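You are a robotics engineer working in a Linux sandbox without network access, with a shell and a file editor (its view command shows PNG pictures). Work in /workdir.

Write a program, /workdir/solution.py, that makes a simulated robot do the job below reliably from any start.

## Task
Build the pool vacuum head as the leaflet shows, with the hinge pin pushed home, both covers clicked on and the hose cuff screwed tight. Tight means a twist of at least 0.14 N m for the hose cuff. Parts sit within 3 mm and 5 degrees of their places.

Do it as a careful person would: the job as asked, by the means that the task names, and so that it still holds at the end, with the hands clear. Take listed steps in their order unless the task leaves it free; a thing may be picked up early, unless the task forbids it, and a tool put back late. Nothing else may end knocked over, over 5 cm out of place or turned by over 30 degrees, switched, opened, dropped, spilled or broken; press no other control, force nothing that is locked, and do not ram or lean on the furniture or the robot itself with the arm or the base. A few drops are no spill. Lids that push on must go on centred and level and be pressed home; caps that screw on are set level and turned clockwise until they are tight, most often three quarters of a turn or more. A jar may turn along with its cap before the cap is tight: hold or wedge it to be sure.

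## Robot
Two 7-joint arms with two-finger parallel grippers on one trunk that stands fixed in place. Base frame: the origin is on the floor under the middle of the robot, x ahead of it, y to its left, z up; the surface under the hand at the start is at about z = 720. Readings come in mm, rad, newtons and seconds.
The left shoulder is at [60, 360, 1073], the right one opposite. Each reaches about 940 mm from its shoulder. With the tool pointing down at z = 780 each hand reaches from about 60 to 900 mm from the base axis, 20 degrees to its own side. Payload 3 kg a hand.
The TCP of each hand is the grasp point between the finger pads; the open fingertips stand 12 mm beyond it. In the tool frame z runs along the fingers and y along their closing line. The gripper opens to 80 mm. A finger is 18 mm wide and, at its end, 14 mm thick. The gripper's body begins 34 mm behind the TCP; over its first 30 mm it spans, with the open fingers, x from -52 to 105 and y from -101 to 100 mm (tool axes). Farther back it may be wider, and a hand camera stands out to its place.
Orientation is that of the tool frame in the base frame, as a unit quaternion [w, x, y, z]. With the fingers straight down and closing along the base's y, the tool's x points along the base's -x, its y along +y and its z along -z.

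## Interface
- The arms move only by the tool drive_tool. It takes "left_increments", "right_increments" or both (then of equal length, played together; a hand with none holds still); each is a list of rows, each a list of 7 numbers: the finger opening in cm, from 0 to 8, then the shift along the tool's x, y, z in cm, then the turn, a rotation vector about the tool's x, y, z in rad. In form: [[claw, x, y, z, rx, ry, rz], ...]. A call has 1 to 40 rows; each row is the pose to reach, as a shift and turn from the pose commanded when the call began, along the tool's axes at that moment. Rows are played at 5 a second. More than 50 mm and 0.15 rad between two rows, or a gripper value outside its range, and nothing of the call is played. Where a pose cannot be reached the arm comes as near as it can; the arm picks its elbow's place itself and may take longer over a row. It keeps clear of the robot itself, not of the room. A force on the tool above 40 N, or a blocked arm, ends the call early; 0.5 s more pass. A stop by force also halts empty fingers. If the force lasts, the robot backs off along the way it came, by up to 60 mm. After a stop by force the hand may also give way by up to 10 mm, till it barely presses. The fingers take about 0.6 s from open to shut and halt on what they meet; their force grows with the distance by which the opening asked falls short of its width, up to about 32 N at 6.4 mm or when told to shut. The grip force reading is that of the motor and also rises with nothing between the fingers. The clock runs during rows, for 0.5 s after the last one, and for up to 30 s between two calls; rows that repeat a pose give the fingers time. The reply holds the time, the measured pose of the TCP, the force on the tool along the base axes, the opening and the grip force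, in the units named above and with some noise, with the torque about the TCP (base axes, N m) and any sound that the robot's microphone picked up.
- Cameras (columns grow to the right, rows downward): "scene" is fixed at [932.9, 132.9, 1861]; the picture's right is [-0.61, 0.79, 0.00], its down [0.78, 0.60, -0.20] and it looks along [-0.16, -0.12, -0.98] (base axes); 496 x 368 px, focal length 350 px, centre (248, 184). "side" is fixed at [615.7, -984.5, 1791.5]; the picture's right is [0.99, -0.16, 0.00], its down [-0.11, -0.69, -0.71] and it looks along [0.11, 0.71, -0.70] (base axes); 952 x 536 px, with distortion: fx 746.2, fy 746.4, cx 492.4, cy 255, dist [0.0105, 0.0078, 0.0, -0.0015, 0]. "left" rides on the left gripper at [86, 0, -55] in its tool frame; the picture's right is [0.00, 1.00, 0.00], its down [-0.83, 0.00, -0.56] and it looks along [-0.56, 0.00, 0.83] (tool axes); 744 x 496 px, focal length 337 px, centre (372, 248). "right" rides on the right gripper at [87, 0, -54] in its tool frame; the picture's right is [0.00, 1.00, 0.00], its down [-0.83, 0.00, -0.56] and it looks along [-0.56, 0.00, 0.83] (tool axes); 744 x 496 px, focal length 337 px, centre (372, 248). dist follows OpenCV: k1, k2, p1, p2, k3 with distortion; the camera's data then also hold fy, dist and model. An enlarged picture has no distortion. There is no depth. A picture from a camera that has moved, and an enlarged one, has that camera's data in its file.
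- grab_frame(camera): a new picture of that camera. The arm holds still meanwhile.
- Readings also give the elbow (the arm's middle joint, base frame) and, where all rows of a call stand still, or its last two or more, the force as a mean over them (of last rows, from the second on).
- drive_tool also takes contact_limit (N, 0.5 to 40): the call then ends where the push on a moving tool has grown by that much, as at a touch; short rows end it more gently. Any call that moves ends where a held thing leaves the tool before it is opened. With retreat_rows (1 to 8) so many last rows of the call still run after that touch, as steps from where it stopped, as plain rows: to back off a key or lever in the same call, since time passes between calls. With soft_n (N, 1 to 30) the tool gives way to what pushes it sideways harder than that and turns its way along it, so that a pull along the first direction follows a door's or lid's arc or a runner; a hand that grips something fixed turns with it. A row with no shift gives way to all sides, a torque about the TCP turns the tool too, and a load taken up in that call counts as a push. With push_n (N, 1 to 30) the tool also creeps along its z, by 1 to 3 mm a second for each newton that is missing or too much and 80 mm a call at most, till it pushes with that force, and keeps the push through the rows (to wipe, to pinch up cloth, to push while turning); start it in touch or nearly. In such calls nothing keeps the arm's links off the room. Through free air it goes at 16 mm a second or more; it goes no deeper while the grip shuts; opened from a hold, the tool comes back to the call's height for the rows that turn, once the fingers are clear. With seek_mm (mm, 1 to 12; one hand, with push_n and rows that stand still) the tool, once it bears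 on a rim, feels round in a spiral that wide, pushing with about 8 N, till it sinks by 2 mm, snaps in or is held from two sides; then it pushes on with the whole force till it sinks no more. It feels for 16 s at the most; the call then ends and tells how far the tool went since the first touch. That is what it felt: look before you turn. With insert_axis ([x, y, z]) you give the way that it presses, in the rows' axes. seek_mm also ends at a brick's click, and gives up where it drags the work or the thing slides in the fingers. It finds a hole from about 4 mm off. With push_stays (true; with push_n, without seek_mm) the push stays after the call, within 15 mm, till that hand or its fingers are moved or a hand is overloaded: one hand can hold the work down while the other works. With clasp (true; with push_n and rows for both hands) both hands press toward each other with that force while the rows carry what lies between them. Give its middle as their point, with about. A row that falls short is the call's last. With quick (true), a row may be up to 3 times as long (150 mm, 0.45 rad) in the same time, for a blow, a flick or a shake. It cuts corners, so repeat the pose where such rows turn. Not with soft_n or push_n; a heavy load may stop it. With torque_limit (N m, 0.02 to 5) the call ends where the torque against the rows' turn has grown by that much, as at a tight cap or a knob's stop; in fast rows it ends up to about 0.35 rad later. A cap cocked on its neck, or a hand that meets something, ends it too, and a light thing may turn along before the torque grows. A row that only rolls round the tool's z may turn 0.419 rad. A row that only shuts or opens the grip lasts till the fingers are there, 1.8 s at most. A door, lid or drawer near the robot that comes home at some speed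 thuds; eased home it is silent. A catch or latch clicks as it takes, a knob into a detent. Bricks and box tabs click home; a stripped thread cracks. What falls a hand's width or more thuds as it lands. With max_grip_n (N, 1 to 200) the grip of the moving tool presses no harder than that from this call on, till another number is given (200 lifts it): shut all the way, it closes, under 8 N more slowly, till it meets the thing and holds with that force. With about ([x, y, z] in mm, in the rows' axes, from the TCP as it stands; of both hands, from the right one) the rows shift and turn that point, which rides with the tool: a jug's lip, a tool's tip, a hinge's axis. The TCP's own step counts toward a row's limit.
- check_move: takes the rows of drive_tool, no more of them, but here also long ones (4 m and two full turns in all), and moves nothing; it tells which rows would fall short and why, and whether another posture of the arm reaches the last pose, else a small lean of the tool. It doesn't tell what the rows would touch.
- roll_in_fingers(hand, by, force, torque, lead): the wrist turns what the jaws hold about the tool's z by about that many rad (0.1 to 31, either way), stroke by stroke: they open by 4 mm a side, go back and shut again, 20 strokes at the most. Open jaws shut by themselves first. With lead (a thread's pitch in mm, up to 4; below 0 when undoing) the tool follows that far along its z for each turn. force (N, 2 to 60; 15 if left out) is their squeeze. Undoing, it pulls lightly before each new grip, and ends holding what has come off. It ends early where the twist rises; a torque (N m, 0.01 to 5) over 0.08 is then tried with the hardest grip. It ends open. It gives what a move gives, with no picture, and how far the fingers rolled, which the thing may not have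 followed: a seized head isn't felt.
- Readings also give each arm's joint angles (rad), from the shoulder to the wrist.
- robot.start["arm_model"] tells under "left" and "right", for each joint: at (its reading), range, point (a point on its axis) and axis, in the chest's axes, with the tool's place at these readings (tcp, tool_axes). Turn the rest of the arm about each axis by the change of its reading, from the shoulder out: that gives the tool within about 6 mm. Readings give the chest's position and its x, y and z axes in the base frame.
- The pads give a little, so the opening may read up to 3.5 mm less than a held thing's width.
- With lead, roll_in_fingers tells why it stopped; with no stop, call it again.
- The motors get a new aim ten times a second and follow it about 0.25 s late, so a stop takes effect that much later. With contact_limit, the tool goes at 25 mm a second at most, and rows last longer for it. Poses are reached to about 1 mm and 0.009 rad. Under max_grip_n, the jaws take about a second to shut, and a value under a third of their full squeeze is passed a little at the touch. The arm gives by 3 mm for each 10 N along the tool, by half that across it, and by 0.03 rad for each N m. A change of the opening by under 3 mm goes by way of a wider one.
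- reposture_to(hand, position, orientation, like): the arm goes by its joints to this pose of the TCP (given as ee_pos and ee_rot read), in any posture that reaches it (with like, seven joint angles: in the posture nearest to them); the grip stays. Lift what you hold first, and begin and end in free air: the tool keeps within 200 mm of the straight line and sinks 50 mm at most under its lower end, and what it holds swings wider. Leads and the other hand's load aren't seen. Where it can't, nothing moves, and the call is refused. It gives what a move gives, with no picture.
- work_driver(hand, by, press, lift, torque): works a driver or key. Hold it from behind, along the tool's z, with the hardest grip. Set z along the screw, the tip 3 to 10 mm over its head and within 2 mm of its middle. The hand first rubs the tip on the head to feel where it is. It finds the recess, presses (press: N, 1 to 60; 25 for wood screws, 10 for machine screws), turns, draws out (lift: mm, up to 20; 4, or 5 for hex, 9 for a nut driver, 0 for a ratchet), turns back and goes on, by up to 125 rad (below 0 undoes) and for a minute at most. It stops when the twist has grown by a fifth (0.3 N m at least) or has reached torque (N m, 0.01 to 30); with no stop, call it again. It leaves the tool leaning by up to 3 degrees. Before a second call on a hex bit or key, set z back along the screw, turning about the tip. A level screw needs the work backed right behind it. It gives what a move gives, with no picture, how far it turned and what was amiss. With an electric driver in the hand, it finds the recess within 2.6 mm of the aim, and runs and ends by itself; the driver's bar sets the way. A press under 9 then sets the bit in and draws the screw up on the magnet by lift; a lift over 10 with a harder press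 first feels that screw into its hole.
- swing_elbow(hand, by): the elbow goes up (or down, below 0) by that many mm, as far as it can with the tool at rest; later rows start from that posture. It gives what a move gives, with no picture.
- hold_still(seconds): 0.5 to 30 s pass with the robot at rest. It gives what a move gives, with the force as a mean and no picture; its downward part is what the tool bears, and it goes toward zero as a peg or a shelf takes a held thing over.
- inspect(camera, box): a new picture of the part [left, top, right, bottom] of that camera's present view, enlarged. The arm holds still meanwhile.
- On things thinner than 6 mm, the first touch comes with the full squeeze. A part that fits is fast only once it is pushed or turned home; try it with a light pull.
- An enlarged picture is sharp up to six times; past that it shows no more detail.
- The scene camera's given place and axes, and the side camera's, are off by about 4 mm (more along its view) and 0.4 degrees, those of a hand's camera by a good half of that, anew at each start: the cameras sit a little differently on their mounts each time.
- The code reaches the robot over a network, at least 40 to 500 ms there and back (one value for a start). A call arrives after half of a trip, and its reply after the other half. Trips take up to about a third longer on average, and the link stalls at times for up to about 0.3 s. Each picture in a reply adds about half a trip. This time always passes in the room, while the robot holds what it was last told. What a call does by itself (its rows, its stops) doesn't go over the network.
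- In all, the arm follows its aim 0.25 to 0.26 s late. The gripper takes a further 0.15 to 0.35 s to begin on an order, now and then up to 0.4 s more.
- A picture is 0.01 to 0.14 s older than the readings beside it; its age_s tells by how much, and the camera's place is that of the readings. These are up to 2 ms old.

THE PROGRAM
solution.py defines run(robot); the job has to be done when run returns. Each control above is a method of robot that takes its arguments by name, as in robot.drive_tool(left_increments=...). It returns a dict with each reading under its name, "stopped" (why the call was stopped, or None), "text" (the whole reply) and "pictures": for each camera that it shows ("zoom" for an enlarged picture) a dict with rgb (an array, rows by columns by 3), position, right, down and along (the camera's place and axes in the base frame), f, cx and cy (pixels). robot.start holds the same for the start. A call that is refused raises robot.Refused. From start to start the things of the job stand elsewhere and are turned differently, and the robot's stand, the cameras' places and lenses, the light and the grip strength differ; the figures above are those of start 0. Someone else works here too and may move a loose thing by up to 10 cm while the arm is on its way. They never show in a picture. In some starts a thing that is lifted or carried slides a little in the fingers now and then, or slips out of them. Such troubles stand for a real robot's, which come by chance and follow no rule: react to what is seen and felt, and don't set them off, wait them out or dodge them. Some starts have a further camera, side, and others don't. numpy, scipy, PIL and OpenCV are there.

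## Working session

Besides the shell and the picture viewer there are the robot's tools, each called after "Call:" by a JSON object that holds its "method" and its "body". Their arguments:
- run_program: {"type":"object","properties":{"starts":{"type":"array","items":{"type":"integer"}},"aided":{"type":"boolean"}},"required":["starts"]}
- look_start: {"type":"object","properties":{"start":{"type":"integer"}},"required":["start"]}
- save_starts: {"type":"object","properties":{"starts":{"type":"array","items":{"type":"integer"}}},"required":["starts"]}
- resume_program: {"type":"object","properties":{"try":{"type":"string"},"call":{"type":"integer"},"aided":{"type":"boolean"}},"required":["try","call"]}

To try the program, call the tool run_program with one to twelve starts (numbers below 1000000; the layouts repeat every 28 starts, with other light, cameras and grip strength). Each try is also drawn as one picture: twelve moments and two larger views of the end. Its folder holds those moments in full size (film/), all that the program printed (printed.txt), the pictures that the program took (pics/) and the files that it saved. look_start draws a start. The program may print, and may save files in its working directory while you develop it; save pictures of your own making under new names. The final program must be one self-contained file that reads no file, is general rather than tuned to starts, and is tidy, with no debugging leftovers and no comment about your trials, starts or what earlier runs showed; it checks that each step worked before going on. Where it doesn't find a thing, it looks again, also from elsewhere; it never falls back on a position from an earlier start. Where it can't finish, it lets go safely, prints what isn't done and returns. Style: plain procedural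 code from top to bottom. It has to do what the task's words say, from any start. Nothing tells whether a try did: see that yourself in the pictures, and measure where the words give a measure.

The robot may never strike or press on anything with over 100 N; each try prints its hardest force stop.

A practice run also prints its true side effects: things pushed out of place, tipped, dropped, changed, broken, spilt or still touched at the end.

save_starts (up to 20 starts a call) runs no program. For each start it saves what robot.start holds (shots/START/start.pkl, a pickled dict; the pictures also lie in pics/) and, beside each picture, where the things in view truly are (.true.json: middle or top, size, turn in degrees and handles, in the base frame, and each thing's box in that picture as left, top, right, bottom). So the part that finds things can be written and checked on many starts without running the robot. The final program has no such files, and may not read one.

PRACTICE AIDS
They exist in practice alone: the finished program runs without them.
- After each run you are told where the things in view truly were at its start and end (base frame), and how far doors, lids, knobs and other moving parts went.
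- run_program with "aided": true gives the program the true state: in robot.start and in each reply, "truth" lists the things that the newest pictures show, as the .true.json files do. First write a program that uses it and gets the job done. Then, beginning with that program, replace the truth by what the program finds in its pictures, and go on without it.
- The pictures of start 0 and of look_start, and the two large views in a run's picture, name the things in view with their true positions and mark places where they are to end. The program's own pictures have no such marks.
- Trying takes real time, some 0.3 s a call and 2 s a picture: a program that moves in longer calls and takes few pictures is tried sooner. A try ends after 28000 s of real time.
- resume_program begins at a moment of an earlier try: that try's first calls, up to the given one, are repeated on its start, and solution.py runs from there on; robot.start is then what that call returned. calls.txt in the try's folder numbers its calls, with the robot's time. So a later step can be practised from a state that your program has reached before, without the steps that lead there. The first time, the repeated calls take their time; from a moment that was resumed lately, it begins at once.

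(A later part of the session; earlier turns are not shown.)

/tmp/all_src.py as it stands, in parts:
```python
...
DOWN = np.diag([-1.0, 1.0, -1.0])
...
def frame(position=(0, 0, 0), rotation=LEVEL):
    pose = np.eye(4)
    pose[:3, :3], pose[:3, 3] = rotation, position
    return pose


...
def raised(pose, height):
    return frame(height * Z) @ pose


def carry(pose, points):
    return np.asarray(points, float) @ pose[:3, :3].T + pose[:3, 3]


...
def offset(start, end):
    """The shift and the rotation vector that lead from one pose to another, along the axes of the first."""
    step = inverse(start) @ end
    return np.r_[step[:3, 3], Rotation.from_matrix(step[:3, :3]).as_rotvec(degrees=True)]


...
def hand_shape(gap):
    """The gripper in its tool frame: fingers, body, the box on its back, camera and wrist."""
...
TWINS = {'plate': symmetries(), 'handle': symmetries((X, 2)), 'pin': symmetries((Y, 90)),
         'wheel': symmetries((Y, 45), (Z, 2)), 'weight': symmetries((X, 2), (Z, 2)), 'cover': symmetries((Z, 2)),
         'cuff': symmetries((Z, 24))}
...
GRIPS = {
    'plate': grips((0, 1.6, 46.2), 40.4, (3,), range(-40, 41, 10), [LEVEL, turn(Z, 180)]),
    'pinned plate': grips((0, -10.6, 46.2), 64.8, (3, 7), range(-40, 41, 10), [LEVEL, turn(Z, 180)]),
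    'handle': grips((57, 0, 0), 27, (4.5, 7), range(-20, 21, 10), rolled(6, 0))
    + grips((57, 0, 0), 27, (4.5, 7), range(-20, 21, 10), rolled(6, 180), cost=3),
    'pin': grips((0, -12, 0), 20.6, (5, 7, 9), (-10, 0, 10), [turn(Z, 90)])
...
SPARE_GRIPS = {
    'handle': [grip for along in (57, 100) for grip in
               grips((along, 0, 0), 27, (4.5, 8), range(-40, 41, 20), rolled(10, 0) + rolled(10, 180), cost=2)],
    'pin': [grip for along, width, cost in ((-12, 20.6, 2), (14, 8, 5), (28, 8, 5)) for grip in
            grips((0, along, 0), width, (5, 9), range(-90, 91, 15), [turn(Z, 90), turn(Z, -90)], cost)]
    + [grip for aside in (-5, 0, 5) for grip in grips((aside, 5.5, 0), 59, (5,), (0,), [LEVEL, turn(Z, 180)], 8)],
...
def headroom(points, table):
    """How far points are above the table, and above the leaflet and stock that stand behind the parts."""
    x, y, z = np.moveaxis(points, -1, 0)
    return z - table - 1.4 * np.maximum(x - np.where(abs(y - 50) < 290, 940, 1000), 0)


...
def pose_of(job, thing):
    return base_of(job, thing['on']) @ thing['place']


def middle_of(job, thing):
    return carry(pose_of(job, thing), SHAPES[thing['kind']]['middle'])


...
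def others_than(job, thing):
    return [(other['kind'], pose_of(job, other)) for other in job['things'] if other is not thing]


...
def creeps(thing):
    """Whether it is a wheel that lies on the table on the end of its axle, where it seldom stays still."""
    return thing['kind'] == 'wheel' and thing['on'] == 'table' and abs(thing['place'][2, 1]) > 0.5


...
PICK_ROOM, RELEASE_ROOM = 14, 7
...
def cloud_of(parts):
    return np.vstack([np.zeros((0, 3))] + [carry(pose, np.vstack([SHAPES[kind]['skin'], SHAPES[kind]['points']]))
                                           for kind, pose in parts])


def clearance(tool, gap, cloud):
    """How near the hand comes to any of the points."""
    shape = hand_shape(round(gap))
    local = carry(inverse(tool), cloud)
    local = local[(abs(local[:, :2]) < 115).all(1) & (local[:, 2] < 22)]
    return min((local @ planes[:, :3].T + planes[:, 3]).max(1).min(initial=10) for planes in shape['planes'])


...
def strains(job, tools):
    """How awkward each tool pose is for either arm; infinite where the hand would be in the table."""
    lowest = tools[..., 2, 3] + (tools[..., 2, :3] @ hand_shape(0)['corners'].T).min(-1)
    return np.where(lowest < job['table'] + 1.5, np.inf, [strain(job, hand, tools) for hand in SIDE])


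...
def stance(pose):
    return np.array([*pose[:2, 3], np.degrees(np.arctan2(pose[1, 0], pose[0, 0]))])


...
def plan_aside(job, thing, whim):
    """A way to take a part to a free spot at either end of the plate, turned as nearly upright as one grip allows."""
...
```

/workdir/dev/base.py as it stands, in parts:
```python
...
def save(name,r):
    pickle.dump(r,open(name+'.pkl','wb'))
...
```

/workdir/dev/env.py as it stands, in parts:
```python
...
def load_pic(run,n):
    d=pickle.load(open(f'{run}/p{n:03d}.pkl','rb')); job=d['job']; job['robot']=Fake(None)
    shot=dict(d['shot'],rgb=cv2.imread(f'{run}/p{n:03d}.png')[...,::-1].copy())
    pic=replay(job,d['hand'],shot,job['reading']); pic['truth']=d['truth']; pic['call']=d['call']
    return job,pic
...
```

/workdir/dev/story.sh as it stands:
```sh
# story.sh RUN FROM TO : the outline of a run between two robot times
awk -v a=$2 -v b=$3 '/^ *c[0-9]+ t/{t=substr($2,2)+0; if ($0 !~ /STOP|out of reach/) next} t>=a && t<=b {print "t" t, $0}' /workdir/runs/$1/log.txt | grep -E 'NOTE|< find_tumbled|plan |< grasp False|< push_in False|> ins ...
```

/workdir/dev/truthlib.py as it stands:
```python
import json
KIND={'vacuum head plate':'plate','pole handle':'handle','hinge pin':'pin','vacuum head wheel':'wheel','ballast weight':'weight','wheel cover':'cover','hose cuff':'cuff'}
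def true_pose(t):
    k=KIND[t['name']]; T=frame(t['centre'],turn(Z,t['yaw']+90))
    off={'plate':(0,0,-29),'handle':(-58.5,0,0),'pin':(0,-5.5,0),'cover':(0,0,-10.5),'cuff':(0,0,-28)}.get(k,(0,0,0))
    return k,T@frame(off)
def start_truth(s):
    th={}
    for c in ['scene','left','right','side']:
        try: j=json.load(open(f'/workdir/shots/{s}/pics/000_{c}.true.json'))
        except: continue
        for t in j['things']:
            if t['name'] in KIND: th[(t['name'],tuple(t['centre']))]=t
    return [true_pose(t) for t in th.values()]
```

```bash
cd /workdir; for s in 4 8 19 24; do echo "== $s"; tail -2 runs/038_start$s/drops.txt | sed 's/array//g'; done; echo; W=120 sh dev/story.sh 038_start8 380 900 | grep -v "> install\|STOP" | head -40
```

```text
== 4
drop handle t130 4/9 [ 694. -105.  816.] [([ 669., -299.,  734.])]
== 8
drop pin t237 2/11 [ 629. -258.  815.] [([ 614., -274.,  730.])]
drop wheel t388 14/21 [659. -33. 835.] [([805., -35., 738.])]
== 19
drop handle t122 8/9 [777.  -4. 820.] [([761., -39., 747.])]
drop pin t534 9/10 [663. -96. 796.] [([358., -39.,  10.])]
== 24
drop weight t1232 1/17 [652. 324. 815.] [([653., 323., 728.])]
drop weight t1544 10/17 [651.  84. 814.] [([655.,  97., 746.])]

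t388 NOTE drop wheel t388 14/21 [659. -33. 835.] [array([805., -35., 738.])]
t421 < find_tumbled True [60, 61, 62] 0.70* [813.6 -24.1 739. -60.9 -51.8 99.4] true_err [1.6 2.9 1. ] 30s
t482 < find_tumbled True [68, 69] 0.81* [829.4 -4.4 740.4 27.4 -96. 138.9] true_err [-0.6 1.6 2.4] 22s
t677 < find_tumbled True [95] 0.91* [902.9 76.5 738.9 -95.8 -16.7 57.2] true_err [1.9 0.5 0.9] 13s
t742 < find_tumbled False [101, 102, 103] 0.13* [526.7 -2.1 741.7 136.9 -60.7 36. ] true_err [-308.3 202.9 -6.3] 27s
t786 < find_tumbled False [108, 109, 110] 0.16* [514. -44. 744.5 0.3 -47.5 56.6] true_err [-321. 161. -3.5] 26s
t849 < find_tumbled False [115, 116, 117] 0.25*/0.11/0.07/0.17/0.10 [518. -40.6 759.6 -30.3 -42.7 12.3] true_err [-317. 
```

```bash
cd /workdir; W=125 sh dev/story.sh 038_start19 100 520 | grep -v "> install\|STOP" | head -24; echo; W=125 sh dev/story.sh 038_start24 1330 2100 | grep -v "STOP\|> install" | head -24
```

```text
t122 NOTE drop handle t122 8/9 [777. -4. 820.] [array([761., -39., 747.])]
t155 < find_tumbled True [21, 22, 23] 0.72* [708.2 -12.7 748.2 -79.3 19.4 -22.3] true_err [-0.8 -0.4 0.9] 21s
t179 plan weight [604.3 164.8 727.8] left cost 4.2 grip [ 0. 0. -11. 0. 0. 0.]
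t222 < find_tumbled True [29, 30, 31] 0.81*/0.69/0.53/0.56/0.52/0.58/0.81/0.51/0.44 [674.5 249.8 728.8 2. 0.8 -91.4] true_err
t222 plan handle [759.1 -38.1 748.9] left cost 92.8 grip [-55.8 -6.7 -1.4 -77.8 -8.4 6.8]
t271 < find_tumbled True [34, 35, 36] 0.72*/0.72/0.49/0.60/0.73/0.59/0.35/0.38/0.49 [606.2 378.4 734.6 -72.6 16.9 -22.3] true
t271 plan plate [722.8 16.5 754.7] left cost 1.0 grip [ 0. 1.6 -49.2 0. 0. 0. ]
t299 plan handle [658.7 352.7 734.5] left cost 72.0 grip [-57. -6.9 -4. -60. 0. 0. ]
t357 < find_tumbled True [42, 43, 44] 0.70* [ 823.9 140.9 734.3 -23.2 -102.5 120.7] true_err [-1.7 0.5 1.7] 23s
t357 plan plate [668. -9.1 754.5] right cost 1.4 grip [ 0. 1.6 -49.2 0. 0. 0. ]
t396 plan handle [771.3 166.5 734.7] left cost 65.8 grip [ -57. -7.5 -2.7 -0. -103.2 -147.4]
t456 < find_tumbled True [52, 53, 54] 0.81*/0.56/0.55/0.53/0.58/0.37/0.39/0.79/0.35 [831.5 154.8 734. 0.6 -1.6 154.6] true_er
t456 plan handle [778.7 179.9 734.7] left cost 7.3 grip [-57. 0. -7. 0. 0. 0.]
t506 plan pin [ 588.6 -307.3 730.4] right cost 3.9 grip [ 0. -12. -9. 0. 0. -90.]

t1332 < find_tumbled True [177, 178, 179] 0.73*/0.51/0.56/0.66/0.72/0.47/0.72/0.57/0.50 [640.4 180.5 727.5 2.5 0.7 0.9] true_
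t1352 plan weight [626.8 435.8 727.7] left cost 6.9 grip [ 1. 0. -11. 0. -5. 0.]
t1408 < find_tumbled True [187, 188, 189] 0.70* [627.1 208.7 729.8 14.8 119.7 121.1] true_err [ 1.1 0.7 -0.2] 24s
t1436 plan weight [653.4 324.2 727.7] left cost 8.9 grip [ -1.9 0. -10.8 0. 10. 0. ]
t1508 plan weight [631.1 385.2 727.8] left cost 6.0 grip [ 0. 0. -11. 0. 0. -90.]
t1544 NOTE drop weight t1544 10/17 [651. 84. 814.] [array([655., 97., 746.])]
t1574 < find_tumbled True [208, 209, 210] 0.89* [655.4 98.4 746.1 4.4 -22.2 160.1] true_err [0.4 1.4 0.1] 18s
t1597 plan plate [661.6 -13.3 753.9] right cost 1.2 grip [ 0. -10.6 -49.2 0. 0. 0. ]
t1645 plan weight [639.9 173.5 727.5] left cost 7.1 grip [ 0. 0. -11. 0. 0. -90.]
t1691 < find_tumbled True [219, 220, 221] 0.78* [660.6 280.6 726.8 0.3 0.4 13.3] true_err [ 1.6 0.6 -1.2] 14s
t1691 plan plate [661. -35.2 754.1] right cost 1.3 grip [ 0. -10.6 -49.2 0. 0. 0. ]
```

```bash
cd /workdir; cat > /tmp/q.py <<'EOF'
exec(open('/workdir/dev/env.py').read())
run='/workdir/runs/038_start8'
for n in (63,70):
    job,pic=load_pic(run,n)
    w=[t for t in job['things'] if t['kind']=='wheel' and creeps(t)][0]
    print(n,middle_of(job,w),'axle',w['place'][:3,1],'plate',stance(job['plate']['place']))
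    t=time.time(); p=plan_aside(job,w,0); print(' aside',p and (p['hand'],p['cost']),round(time.time()-t))
    ch=GRIPS['wheel']+SPARE_GRIPS['wheel']; holds=TWINS['wheel']@np.array([c[1] for c in ch])[:,None]
    tools=w['place']@holds; S=strains(job,tools); print(' reachable',np.isfinite(S).sum((1,2)),'of',S[0].size)
    cloud=cloud_of(job['rest']+others_than(job,w)); own=carry(w['place'],cloud_of([('wheel',np.eye(4))]))
    rows=[]
    for a,g,k in np.argwhere(np.isfinite(S)):
        T=tools[g,k]; gap=ch[g][2]+PICK_ROOM
        rows.append((g,headroom(carry(T,hand_shape(round(gap))['corners']),job['table']).min(),min(clearance(raised(T,h),gap,cloud) for h in (0,12,28,50)),min(clearance(raised(T,h),gap,own) for h in (0,12,28,50))))
    rows=np.array(rows)
    if len(rows): print(' table ok',(rows[:,1]>1.5).sum(),'cloud ok',(rows[:,2]>1.5).sum(),'own ok',(rows[:,3]>1).sum(),'table&own',((rows[:,1]>1.5)&(rows[:,3]>1)).sum(),'all',((rows[:,1]>1.5)&(rows[:,2]>1.5)&(rows[:,3]>1)).sum())
EOF
python /tmp/q.py
```

```text
63 [813.6  -24.09 738.98] axle [-0.31 -0.34 -0.89] plate [661.66  -8.67   1.33]
 aside None 5
 reachable [31 55] of 3780
 table ok 29 cloud ok 0 own ok 86 table&own 29 all 0
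70 [829.4   -4.45 740.4 ] axle [-0.31 -0.36 -0.88] plate [662.05  -9.17   1.33]
 aside None 5
 reachable [31 33] of 3780
 table ok 18 cloud ok 0 own ok 62 table&own 18 all 0
```

```bash
cd /workdir; cat > dev/why.py <<'EOF'
exec(open('/workdir/dev/env.py').read())
def why(job,w):
    kind=w['kind']; pose=pose_of(job,w)
    print(kind,middle_of(job,w),'on',w['on'],offset(np.eye(4),w['place']),'plate',stance(job['plate']['place']))
    t=time.time(); p=plan_aside(job,w,0); print(' aside',p and (p['hand'],p['cost']),round(time.time()-t))
    ch=GRIPS[kind]+SPARE_GRIPS[kind]; holds=TWINS[kind]@np.array([c[1] for c in ch])[:,None]
    tools=pose@holds; S=strains(job,tools); print(' reachable',np.isfinite(S).sum((1,2)),'of',S[0].size)
    cloud=cloud_of(job['rest']+others_than(job,w)); own=carry(pose,cloud_of([(kind,np.eye(4))]))
    rows=[]
    for g,k in np.argwhere(np.isfinite(S).any(0)):
        T=tools[g,k]; gap=ch[g][2]+PICK_ROOM
        rows.append((g,headroom(carry(T,hand_shape(round(gap))['corners']),job['table']).min(),min(clearance(raised(T,h),gap,cloud) for h in (0,12,28,50)),min(clearance(raised(T,h),gap,own) for h in (0,12,28,50)),ch[g][2],*offset(frame(rotation=DOWN),ch[g][1])))
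    rows=np.array(rows)
    if len(rows):
        ok=(rows[:,1]>1.5)&(rows[:,3]>1)
        print(' table ok',(rows[:,1]>1.5).sum(),'cloud ok',(rows[:,2]>1.5).sum(),'own ok',(rows[:,3]>1).sum(),'table&own',ok.sum(),'all',(ok&(rows[:,2]>1.5)).sum())
        print(rows[ok][np.argsort(-rows[ok][:,2])[:3]].round(1))
if __name__=='__main__':
    run='/workdir/runs/'+sys.argv[1]; job,pic=load_pic(run,int(sys.argv[2])); at=np.array(eval(sys.argv[3]))
    why(job,min(job['things'],key=lambda t:np.linalg.norm(middle_of(job,t)[:2]-at)))
    if sys.argv[4:]:
        ims=[load_pic(run,int(n))[1]['rgb'][40:400,130:610] for n in sys.argv[4:]]; Image.fromarray(np.hstack(ims)).save('/workdir/m0.png')
EOF
python dev/why.py 038_start24 211 655,97 208 209 210;  python dev/why.py 038_start4 30 669,-299
```

```text
weight [655.37  98.35 746.09] on plate [ -7.26 110.76  26.04   4.22 -22.41 160.54] plate [661.78 -12.5   -0.4 ]
 aside None 9
 reachable [233 150] of 1284
 table ok 233 cloud ok 0 own ok 233 table&own 233 all 0
[[133.   19.4   0.    4.1  20.    2.4   0.  -13.8   0.  -10.    0. ]
 [131.   19.4   0.    4.1  20.   -2.4   0.  -13.8   0.   10.    0. ]
 [130.   17.9  -0.1   4.1  20.   -4.8   0.  -13.2   0.   20.    0. ]]
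handle [ 669.3  -298.87  734.63] on table [ 610.81 -300.05  734.69 -164.53   -1.65    0.31] plate [660.06  -9.82   0.21]
 aside None 8
 reachable [  0 266] of 2640
 table ok 108 cloud ok 14 own ok 255 table&own 104 all 0
[[ 858.     1.9    0.6    5.3   27.   -57.     4.    -6.9   30.     0.     0. ]
 [ 876.     1.9    0.6    5.3   27.   -57.     4.    -6.9    0.    46.6 -173.9]
 [ 221.     4.4   -1.4    6.1   27.   -57.     2.8   -6.4   24.     0.     0. ]]
```

View /workdir/m0.png

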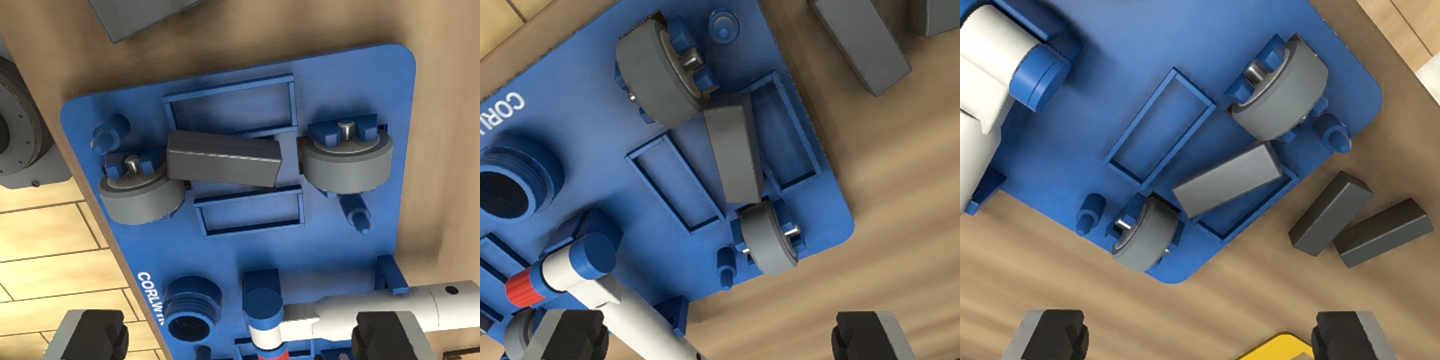

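```bash
cd /workdir && cat src/[a-y]_*.py > solution.py && wc -l src/*.py solution.py && cat src/a_shapes.py
```

```text
   334 src/a_shapes.py
   344 src/b_see.py
   142 src/c_move.py
   297 src/d_find.py
   151 src/e_plan.py
   394 src/f_do.py
  1662 solution.py
  3324 total
"""Builds the pool vacuum head as its leaflet shows.

Lengths are in mm and angles in degrees. A pose is a 4 x 4 matrix, in the base frame unless said otherwise.
Parts are found by their colour and outline, and measured by fitting their edges to the hand cameras' pictures.
"""
from bisect import insort
from contextlib import suppress
from functools import lru_cache
from itertools import product

import cv2
import numpy as np
from scipy.ndimage import gaussian_filter1d
from scipy.spatial import ConvexHull, KDTree
from scipy.spatial.transform import Rotation

X, Y, Z = np.eye(3)
LEVEL = np.eye(3)
DOWN = np.diag([-1.0, 1.0, -1.0])
SIDE = {'left': 1, 'right': -1}
SHOULDER = np.array([60, 360, 0])   # the left one, from the chest


# ---------------------------------------------------------------- Frames

def turn(axis, degrees=1):
    return Rotation.from_rotvec(np.asarray(axis, float) * np.radians(degrees)).as_matrix()


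def frame(position=(0, 0, 0), rotation=LEVEL):
    pose = np.eye(4)
    pose[:3, :3], pose[:3, 3] = rotation, position
    return pose


def spin(axis, degrees):
    return frame(rotation=turn(axis, degrees))


def raised(pose, height):
    return frame(height * Z) @ pose


def carry(pose, points):
    return np.asarray(points, float) @ pose[:3, :3].T + pose[:3, 3]


def inverse(pose):
    return frame(-pose[:3, :3].T @ pose[:3, 3], pose[:3, :3].T)


def unit(vectors):
    return vectors / (np.linalg.norm(vectors, axis=-1, keepdims=True) + 1e-12)


def offset(start, end):
    """The shift and the rotation vector that lead from one pose to another, along the axes of the first."""
    step = inverse(start) @ end
    return np.r_[step[:3, 3], Rotation.from_matrix(step[:3, :3]).as_rotvec(degrees=True)]


def nudged(pose, step):
    return pose @ frame(step[:3], turn(step[3:]))


def apart(start, end):
    """The distance and the angle between two poses."""
    return np.linalg.norm(offset(start, end).reshape(2, 3), axis=1)


# ---------------------------------------------------------------- Shapes: convex pieces, and points along their edges

def new_shape(spacing):
    return {'spacing': spacing, 'points': [], 'tangents': [], 'cones': [], 'hulls': []}


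def add_line(shape, a, b):
    count = max(1, round(np.linalg.norm(b - a) / shape['spacing']))
    shape['points'] += list(a + np.outer((np.arange(count) + 0.5) / count, b - a))
    shape['tangents'] += [unit(b - a)] * count


def add_loop(shape, corners):
    for a, b in zip(corners, np.roll(corners, 1, 0)):
        add_line(shape, a, b)


def spokes(axis, count):
    first = unit(np.cross(axis, Z if abs(axis[2]) < 0.9 else X))
    angles = np.arange(count) * 2 * np.pi / count
    return np.outer(np.cos(angles), first) + np.outer(np.sin(angles), np.cross(axis, first))


def add_ring(shape, centre, axis, radius):
    out = spokes(axis, max(8, round(2 * np.pi * radius / shape['spacing'])))
    shape['points'] += list(np.asarray(centre) + radius * out)
    shape['tangents'] += list(np.cross(axis, out))


def add_prism(shape, corners, sweep, edges=True):
    corners = np.asarray(corners, float)
    shape['hulls'].append(np.vstack([corners, corners + sweep]))
    if edges:
        add_loop(shape, corners)
        add_loop(shape, corners + sweep)
        for corner in corners:
            add_line(shape, corner, corner + sweep)


def rectangle(x0, x1, y0, y1, z):
    return np.array([[x0, y0, z], [x1, y0, z], [x1, y1, z], [x0, y1, z]], float)


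def add_box(shape, x0, x1, y0, y1, z0, z1, edges=True):
    add_prism(shape, rectangle(x0, x1, y0, y1, z0), (z1 - z0) * Z, edges)


def add_lathe(shape, origin, axis, profile):
    """A round piece; the profile lists (distance along the axis, radius)."""
    for along, radius in profile:
        add_ring(shape, origin + along * axis, axis, radius)
    for (t0, r0), (t1, r1) in zip(profile, profile[1:]):
        if t1 > t0:
            a, b, out = origin + t0 * axis, origin + t1 * axis, spokes(axis, 16)
            shape['cones'].append((a, b, r0, r1))
            shape['hulls'].append(np.vstack([a + r0 * out, b + r1 * out]))


def add_sheet(shape, half_x, half_y, corner, z0, z1, windows):
    """A flat piece with round corners and a grid of windows (x0, x1, y0, y1)."""
    quarter = [(half_x - corner + corner * np.cos(a), half_y - corner + corner * np.sin(a))
               for a in np.linspace(0, np.pi / 2, 5)]
    half = quarter + [(-x, y) for x, y in quarter[::-1]]
    rim = half + [(-x, -y) for x, y in half]
    for z in (z0, z1):
        add_loop(shape, np.array([(x, y, z) for x, y in rim]))
        for window in windows:
            add_loop(shape, rectangle(*window, z))
    xs = [-half_x, *sorted({x for window in windows for x in window[:2]}), half_x]
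    ys = [-half_y, *sorted({y for window in windows for y in window[2:]}), half_y]
    for y0, y1 in zip(ys[::2], ys[1::2]):
        corners = [(x, y) for x, y in rim if y0 - 0.01 < y < y1 + 0.01]
        corners += [(x, y) for x in (-half_x, half_x) for y in (y0, y1) if abs(y) < half_y]
        add_prism(shape, [(x, y, z0) for x, y in corners], (z1 - z0) * Z, False)
    for (y0, y1), (x0, x1) in product(zip(ys[1::2], ys[2::2]), zip(xs[::2], xs[1::2])):
        add_box(shape, x0, x1, y0, y1, z0, z1, False)


def finish(shape):
    """Adds the pieces' bounding planes, their corners and a skin of points on their faces."""
    chance = np.random.default_rng(0)
    hulls = [ConvexHull(corners) for corners in shape['hulls']]
    triangles = np.vstack([hull.points[hull.simplices] for hull in hulls])
    areas = np.linalg.norm(np.cross(triangles[:, 1] - triangles[:, 0], triangles[:, 2] - triangles[:, 0]), axis=1) / 2
    chosen = triangles[chance.choice(len(areas), int(areas.sum() / (2 * shape['spacing']) ** 2), p=areas / areas.sum())]
    shape['skin'] = np.einsum('nk,nkj->nj', chance.dirichlet((1, 1, 1), len(chosen)), chosen)
    shape['planes'] = [np.unique(hull.equations.round(4), axis=0) for hull in hulls]
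    shape['points'], shape['tangents'] = np.array(shape['points']), np.array(shape['tangents'])
    shape['corners'] = np.vstack(shape['hulls'])
    shape['middle'] = (shape['corners'].min(0) + shape['corners'].max(0)) / 2
    shape['radius'] = np.linalg.norm(shape['corners'] - shape['middle'], axis=1).max()
    return shape


def plate_shape():
    """The origin is on the table under the middle; x runs from the port to the handle's rest."""
    shape, top = new_shape(3), 14.1
    slots = list(product((-55, 55), (-100, 100)))
    add_sheet(shape, 90, 150, 14, 9.3, top, [(x - 23.6, x + 23.6, y - 11.3, y + 11.3) for x, y in slots])
    prong = [(4.6, top), (17.75, top), (12, 31.9), (6.25, 31.9), (4.6, 28.8)]
    for (x, y), side in product(slots, (-1, 1)):
        add_box(shape, x - 4.6, x + 4.6, y + side * 11.3, y + side * 18, top, 18.5)
        for end in (-1, 1):
            add_prism(shape, [(x + end * along, y + side * 11.3, z) for along, z in prong], side * 6.7 * Y)
    for y in (-131, -69, 69, 131):
        for side in (-1, 1):
            add_box(shape, -31.7, 31.7, y + side * 11, y + side * 13.65, top, 19.9, False)
            add_box(shape, side * 29, side * 31.7, y - 13.65, y + 13.65, top, 19.9, False)
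        for z, (half_x, half_y) in product((top, 19.9), ((29, 11), (31.7, 13.65))):
            add_loop(shape, rectangle(-half_x, half_x, y - half_y, y + half_y, z))
    for peg in ((-60, -67, 0), (60, -133, 0), (60, 67, 0), (-60, 133, 0)):
        add_lathe(shape, peg, Z, [(top, 6.45), (32.1, 6.45), (32.1, 3.95), (41, 3.95), (44.9, 2.2)])
    add_lathe(shape, (-52, 0, 0), Z, [(top, 21), (29.7, 21), (29.7, 17.76), (41.2, 17.76), (41.2, 14.5)])
    add_lathe(shape, (0, 0, 46.2), Y, [(-18.5, 4.5), (-18.5, 12), (-11, 12)])
    add_lathe(shape, (0, 0, 46.2), Y, [(11, 12), (21.7, 12)])
    for side in (-1, 1):
        add_box(shape, -11.8, 11.8, side * 11, side * 18.5, top, 44, False)
        add_box(shape, 78.4, 87.7, side * 14.7, side * 19.3, top, 43.9)
    add_box(shape, -14.3, 11.7, -11, 11, top, 34.9)
    add_box(shape, -14.3, -12, -11, 11, 34.9, 41, False)
    add_box(shape, 78.4, 87.7, -14.7, 14.7, top, 32.3)
    return finish(shape)


def handle_shape():
    """The origin is the middle of the eye; x runs along the tube and y through the eye."""
    shape = new_shape(2)
    add_lathe(shape, (0, 0, 0), Y, [(-10, 6.2), (-10, 11), (10, 11), (10, 6.2)])
    add_box(shape, 7, 34, -10, 10, -6.5, 6.5)
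    add_lathe(shape, (0, 0, 0), X, [(28, 9), (40, 13.5), (103, 13.5), (128, 13.5)])
    return finish(shape)


def pin_shape():
    """The origin is where the head meets the shaft, which runs along y."""
    shape = new_shape(1.5)
    add_lathe(shape, (0, 0, 0), Y, [(-24, 9.2), (-22.3, 10.4), (0, 10.4), (0, 3.9), (32, 3.9), (35, 2.3)])
    return finish(shape)


def wheel_shape():
    shape = new_shape(2)
    half = [(8, 22), (10, 20), (10, 16), (10, 4), (19, 4)]
    add_lathe(shape, (0, 0, 0), Y, [(-along, radius) for along, radius in half[::-1]] + half)
    return finish(shape)


def weight_shape():
    shape = new_shape(2)
    add_box(shape, -27.8, 27.8, -9.8, 9.8, -7.8, 7.8)
    return finish(shape)


def cover_shape():
    """The origin is the middle of the underside."""
    shape = new_shape(3)
    add_sheet(shape, 86, 46, 9.5, 0, 4, [(x - 22.5, x + 22.5, -11.6, 11.6) for x in (-55, 55)])
    for end in (-1, 1):
        add_ring(shape, (end * 60, -end * 33, 4), Z, 4.7)
    add_box(shape, -21.5, 21.5, -7, 7, 4, 21)
    return finish(shape)


def cuff_shape():
    """The origin is the middle of the nut's mouth."""
    shape = new_shape(2)
    add_lathe(shape, (0, 0, 0), Z, [(0, 23), (17.5, 23), (17.5, 19), (45, 19.3), (56, 19), (56, 15.45)])
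    return finish(shape)


def rest_shape():
    """The length of the wooden rest that lies under one wheel."""
    shape = new_shape(1.5)
    add_box(shape, -26, 26, -30, 30, 0, 10)
    return finish(shape)


@lru_cache
def hand_shape(gap):
    """The gripper in its tool frame: fingers, body, the box on its back, camera and wrist."""
    shape = new_shape(20)
    for side in (-1, 1):
        add_box(shape, -9, 9, side * gap / 2, side * (gap / 2 + 14), -10, 12)
        root = [(6, -8), (14, -4), (28, -27), (28, -40), (12, -40)]
        add_prism(shape, [(-10.5, side * (gap / 2 + out), z) for out, z in root], 21 * X)
    add_box(shape, -24, 24, -101, 101, -105, -35)
    add_box(shape, -53, -24, -19, 19, -105, -48)
    add_prism(shape, [(24, -15, -90), (96, -15, -45), (107, -15, -67), (24, -15, -110)], 30 * Y)
    add_box(shape, -50, 50, -90, 90, -240, -105)
    return finish(shape)


SHAPES = {'plate': plate_shape(), 'handle': handle_shape(), 'pin': pin_shape(), 'wheel': wheel_shape(),
          'weight': weight_shape(), 'cover': cover_shape(), 'cuff': cuff_shape(), 'rest': rest_shape()}


# ---------------------------------------------------------------- What the leaflet and the parts' shapes tell

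def grips(point, width, depths, pitches, bearings=(LEVEL,), cost=0.0):
    """Ways to hold a part: (cost, tool pose in the part's frame, width between the pads)."""
    return [(cost + k / 2, frame(point, bearing @ turn(Y, -pitch) @ DOWN) @ frame((0, 0, -depth)), width)
            for k, depth in enumerate(depths) for pitch in pitches for bearing in bearings]


def rolled(step, flip):
    return [turn(X, roll) @ turn(Z, flip) for roll in range(-90, 90, step)]


def symmetries(*turns):
    """The turns that leave a part looking the same, from (axis, number of steps round it)."""
    found = np.eye(4)[None]
    for axis, count in turns:
        found = np.array([spin(axis, 360 * k / count) @ twin for k in range(count) for twin in found])
    return found


# The seats on the plate, in the leaflet's order.
SEATS = {'handle': [(0, 0, 46.2)],
         'pin': [(0, -19, 46.2)],
         'wheel': [(55, 100, 22.6), (55, -100, 22.6), (-55, 100, 22.6), (-55, -100, 22.6)],
         'weight': [(0, -131, 22), (0, -69, 22), (0, 69, 22), (0, 131, 22)],
         'cover': [(0, -100, 32.1), (0, 100, 32.1)],
         'cuff': [(-52, 0, 37.2)]}
# From its seat: where a part starts its way in, and where it is let go.
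ENTRY = {'handle': 26 * Z, 'pin': -40 * Y, 'wheel': 33 * Z, 'weight': 9 * Z, 'cover': 16 * Z, 'cuff': 8 * Z}
RELEASE = {'handle': 0 * Z, 'pin': 0 * Y, 'wheel': 5.5 * Z, 'weight': 2.5 * Z, 'cover': 0 * Z, 'cuff': 0 * Z}
# Going in: how far past that place the hand aims, the force that stops it, and how far short the seat holds the part.
PRESS = {'handle': (1, 4, 2), 'pin': (1, 5, 22), 'wheel': (0, 4, 3), 'weight': (0, 4, 1.8), 'cover': (5, 10, 7),
         'cuff': (2, 4, 1.8)}
THREAD = 7   # how far the cuff sinks as it is screwed on
PRESSED = ('pin', 'cover')
TWINS = {'plate': symmetries(), 'handle': symmetries((X, 2)), 'pin': symmetries((Y, 90)),
         'wheel': symmetries((Y, 45), (Z, 2)), 'weight': symmetries((X, 2), (Z, 2)), 'cover': symmetries((Z, 2)),
         'cuff': symmetries((Z, 24))}
AXES = {'pin': Y, 'wheel': Y, 'cuff': Z}
GRIPS = {
    'plate': grips((0, 1.6, 46.2), 40.4, (3,), range(-40, 41, 10), [LEVEL, turn(Z, 180)]),
    'pinned plate': grips((0, -10.6, 46.2), 64.8, (3, 7), range(-40, 41, 10), [LEVEL, turn(Z, 180)]),
    'handle': grips((57, 0, 0), 27, (4.5, 7), range(-20, 21, 10), rolled(6, 0))
    + grips((57, 0, 0), 27, (4.5, 7), range(-20, 21, 10), rolled(6, 180), cost=3),
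    'pin': grips((0, -12, 0), 20.6, (5, 7, 9), (-10, 0, 10), [turn(Z, 90)])
    + grips((0, -12, 0), 20.6, (5, 7, 9), (-10, 0, 10), [turn(Z, -90)], cost=4),
    'wheel': grips((0, 0, 0), 20, (19,), (0,)),
    'weight': grips((0, 0, 0), 20, (11,), range(-25, 26, 5))
    + grips((0, 0, 0), 56, (11, 5), range(-25, 26, 5), [turn(Z, 90)], cost=3),
    'cover': grips((0, 0, 20.5), 14, (0,), range(-25, 26, 5)),
    'cuff': grips((0, 0, 43), 38, (0,), range(-20, 21, 10))}
# Further ways to hold a part, good only for setting it aside.
SPARE_GRIPS = {
    'handle': [grip for along in (57, 100) for grip in
               grips((along, 0, 0), 27, (4.5, 8), range(-40, 41, 20), rolled(10, 0) + rolled(10, 180), cost=2)],
    'pin': [grip for along, width, cost in ((-12, 20.6, 2), (14, 8, 5), (28, 8, 5)) for grip in
            grips((0, along, 0), width, (5, 9), range(-90, 91, 15), [turn(Z, 90), turn(Z, -90)], cost)]
    + [grip for aside in (-5, 0, 5) for grip in grips((aside, 5.5, 0), 59, (5,), (0,), [LEVEL, turn(Z, 180)], 8)],
    'wheel': grips((0, 0, 0), 20, (24,), (0,)) + grips((0, 0, 0), 44, (0, 7), range(-80, 81, 10), [turn(Z, 90)], 3)
    + grips((0, 16, 0), 8, (8.5, 11), (-105, -90, -75), [turn(Z, 90)], 8),
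    'weight': [grip for along in (-18, 0, 18) for width, roll in ((20, 0), (16, 90)) for grip in
               grips((along, 0, 0), width, (11, 14), range(-90, 90, 10), [turn(X, roll)])]
    + grips((0, 0, 0), 56, (11, 5), range(-90, 90, 5), [turn(Z, 90)], cost=3),
    'cover': grips((-12, 0, 20.5), 14, (0,), range(-50, 51, 5), [LEVEL, turn(Z, 180)]),
    'cuff': [grip for height, width in ((43, 38), (30, 38), (9, 46)) for grip in
             grips((0, 0, height), width, (0, 6), range(-180, 180, 15), cost=2)]}
# The turn on the table after which a part looks the same.
PERIODS = {'plate': 360, 'handle': 360, 'pin': 360, 'wheel': 180, 'weight': 180, 'cover': 180, 'cuff': 1}
```

```bash
cd /workdir && cat src/e_plan.py
```

```text
# ---------------------------------------------------------------- Choosing hand and grip

PICK_ROOM, RELEASE_ROOM = 14, 7
FRONT = 555   # the table's near edge
HOME = np.array([660, -10, 0])   # x, y and heading at which both hands reach all of the plate


def cloud_of(parts):
    return np.vstack([np.zeros((0, 3))] + [carry(pose, np.vstack([SHAPES[kind]['skin'], SHAPES[kind]['points']]))
                                           for kind, pose in parts])


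def clearance(tool, gap, cloud):
    """How near the hand comes to any of the points."""
    shape = hand_shape(round(gap))
    local = carry(inverse(tool), cloud)
    local = local[(abs(local[:, :2]) < 115).all(1) & (local[:, 2] < 22)]
    return min((local @ planes[:, :3].T + planes[:, 3]).max(1).min(initial=10) for planes in shape['planes'])


def crowding(job, tool, gap, cloud, own):
    """How close the hand comes, on its way down, to the table and the cloud. It must not touch its own part either."""
    room = headroom(carry(tool, hand_shape(round(gap))['corners']), job['table']).min()
    for height in (0, 12, 28, 50):
        if room > 1.5:
            room = min(room, clearance(raised(tool, height), gap, cloud))
        if room <= 1.5 or clearance(raised(tool, height), gap, own) < 1:
            return np.inf
    return max(0, 8 - room) ** 2 / 8


def strains(job, tools):
    """How awkward each tool pose is for either arm; infinite where the hand would be in the table."""
    lowest = tools[..., 2, 3] + (tools[..., 2, :3] @ hand_shape(0)['corners'].T).min(-1)
    return np.where(lowest < job['table'] + 1.5, np.inf, [strain(job, hand, tools) for hand in SIDE])


def plan_move(job, thing, goals, choices, whim=0):
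    """The easiest way to take a part to one of the (cost, pose) goals: hand, grip, and the part's twin at either end.

    A part at the edge of reach may be picked a little askew; the fingers turn it straight as they shut.
    The whim adds chance to the costs, so that a way that has failed is not chosen again and again.
    """
    kind, start = thing['kind'], pose_of(job, thing)
    centre = centre_frame(kind, start, LEVEL)
    ends = [(10 * bool(skew), centre @ spin(Z, skew) @ inverse(centre) @ start) for skew in (0, -12, 12)], goals
    holds = TWINS[kind] @ np.array([tool for _, tool, _ in choices])[:, None]
    cloud = cloud_of(job['rest'] + [(other['kind'], pose_of(job, other)) for other in job['things']
                                    if other is not thing and other['on'] != kind])
    riders = [(other['kind'], other['place']) for other in things_on(job, kind) if other['kind'] != 'pin']
    own = cloud_of([(kind, np.eye(4))] + riders)
    costs = [np.concatenate([cost + strains(job, pose @ holds) for cost, pose in end], 2) for end in ends]
    fixed = [cost if clearance(tool, width + RELEASE_ROOM, own) > 1 else np.inf for cost, tool, width in choices]
    fixed, checked = fixed + job['chance'].uniform(0, whim, (2, len(choices))), set()
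    totals = fixed + sum(cost.min(2) for cost in costs)
    while totals.min() < np.inf and len(checked) < 5000:
        arm, grip = np.unravel_index(totals.argmin(), totals.shape)
        (_, tool, width), ways = choices[grip], [cost[arm, grip].argmin() for cost in costs]
        twins = [TWINS[kind][way % len(TWINS[kind])] for way in ways]
        poses = [end[way // len(TWINS[kind])][1] @ twin for end, way, twin in zip(ends, ways, twins)]
        end = next((end for end in (0, 1) if (end, grip, ways[end]) not in checked), None)
        if end is None:
            return {'hand': list(SIDE)[arm], 'thing': thing, 'grip': tool, 'width': width, 'cost': totals[arm, grip],
                    'pick': inverse(start) @ poses[0], 'put': twins[1], 'goal': poses[1]}
        checked.add((end, grip, ways[end]))
        costs[end][:, grip, ways[end]] += crowding(job, poses[end] @ tool, width + (PICK_ROOM, RELEASE_ROOM)[end],
                                                   cloud, carry((start, poses[1])[end], own))
        totals[:, grip] = fixed[:, grip] + sum(cost[:, grip].min(1) for cost in costs)
    return None


def on_table(job, x, y, heading):
    return frame((x, y, job['table']), turn(Z, heading))


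def stance(pose):
    return np.array([*pose[:2, 3], np.degrees(np.arctan2(pose[1, 0], pose[0, 0]))])


def room_beside(plate, points):
    return (abs(carry(inverse(plate), points)[:, :2]) - (90, 150)).max(1).min(initial=99)


def loose_parts(job):
    return [thing for thing in things_on(job, 'table') if thing is not job['plate']]


def plate_path(job):
    """Small steps, clear of the loose parts and the wheels' rest, that take the plate as near to home as it gets."""
    obstacles = job['rest'] + [(thing['kind'], thing['place']) for thing in loose_parts(job)]
    edges = np.vstack([carry(pose, np.vstack([SHAPES[kind]['corners'], SHAPES[kind]['points'][::6]]))
                       for kind, pose in obstacles])
    origin = stance(pose_of(job, job['plate']))

    def place(cell):
        return on_table(job, *(origin + np.multiply(cell, (5, 5, 2))))

    @lru_cache(None)
    def room(cell):
        return room_beside(place(cell), edges)

    def cost(cell):
        away = np.linalg.norm((origin + np.multiply(cell, (5, 5, 2)) - HOME) * (1, 1, 2))
        overhang = FRONT - carry(place(cell), rectangle(-90, 90, -150, 150, 0))[:, 0].min()
        return away + 2 * max(0, 45 - room(cell)) + 30 * max(0, 30 - room(cell)) + 3 * max(0, overhang)

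    paths, frontier = {(0, 0, 0): [place((0, 0, 0))]}, [(0, 0, 0)]
    for _ in range(1500):
        if not frontier or cost(frontier[0]) < 4.1:
            break
        cell = frontier.pop(0)
        for step in product((-1, 0, 1), repeat=3):
            near = tuple(np.add(cell, step))
            if near not in paths and room(near) >= min(14, room(cell)):
                paths[near] = paths[cell] + [place(near)]
                insort(frontier, near, key=cost)
    return paths[min(paths, key=cost)]


def free_place(job, thing, rotation, near):
    """A pose on the table close to a given spot, with room for the part and out of the plate's way."""
    kind = thing['kind']
    taken = KDTree(cloud_of(others_than(job, thing) + job['rest'] + [('plate', on_table(job, *HOME))])[:, :2])
    spots = np.array(list(product(range(630, 840, 15), range(-380, 461, 15), [0])))
    lying = resting(kind, rotation, np.zeros(2), job['table'] + 1)
    poses = np.array([frame(spot) for spot in spots]) @ lying
    points = spots[:, None, :2] + carry(lying, SHAPES[kind]['skin'][:80])[:, :2]
    room = np.minimum(taken.query(points, distance_upper_bound=50)[0], points[..., 0] - FRONT).min(1)
    reach = np.min([np.linalg.norm(from_shoulder(job, hand, spots)[:, :2], axis=1) for hand in SIDE], 0)
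    costs = np.linalg.norm(spots[:, :2] - near[:2], axis=1) + 20 * np.maximum(40 - room, 0) + 5 * np.maximum(reach, 720)
    if thing['on'] in SIDE:
        costs += 10 * np.minimum(strain(job, thing['on'], poses @ inverse(thing['place'])), 100)
    return poses[costs.argmin()]


def righted(kind, rotation, share):
    """The rotation, tilted by a share of the way to how the part stands when it is built in."""
    ups = TWINS[kind][:, 2, :3] @ rotation.T
    up = ups[ups[:, 2].argmax()]
    return turn(unit(np.cross(up, Z) + 1e-6 * X), share * np.degrees(np.arccos(min(up[2], 1)))) @ rotation


def plan_aside(job, thing, whim):
    """A way to take a part to a free spot at either end of the plate, turned as nearly upright as one grip allows."""
    kind, pose, goals = thing['kind'], pose_of(job, thing), []
    for share, heading, y in product((1, 0.8, 0.62, 0.45, 0.3, 0), (0, 90, 180, 270), (-260, 260)):
        goal = free_place(job, thing, turn(Z, heading) @ righted(kind, pose[:3, :3], share), np.array([680, y]))
        goals.append((80 * (1 - share) + apart(pose, goal)[0] / 50, goal))
    return plan_move(job, thing, goals, GRIPS[kind] + SPARE_GRIPS[kind], whim)
```

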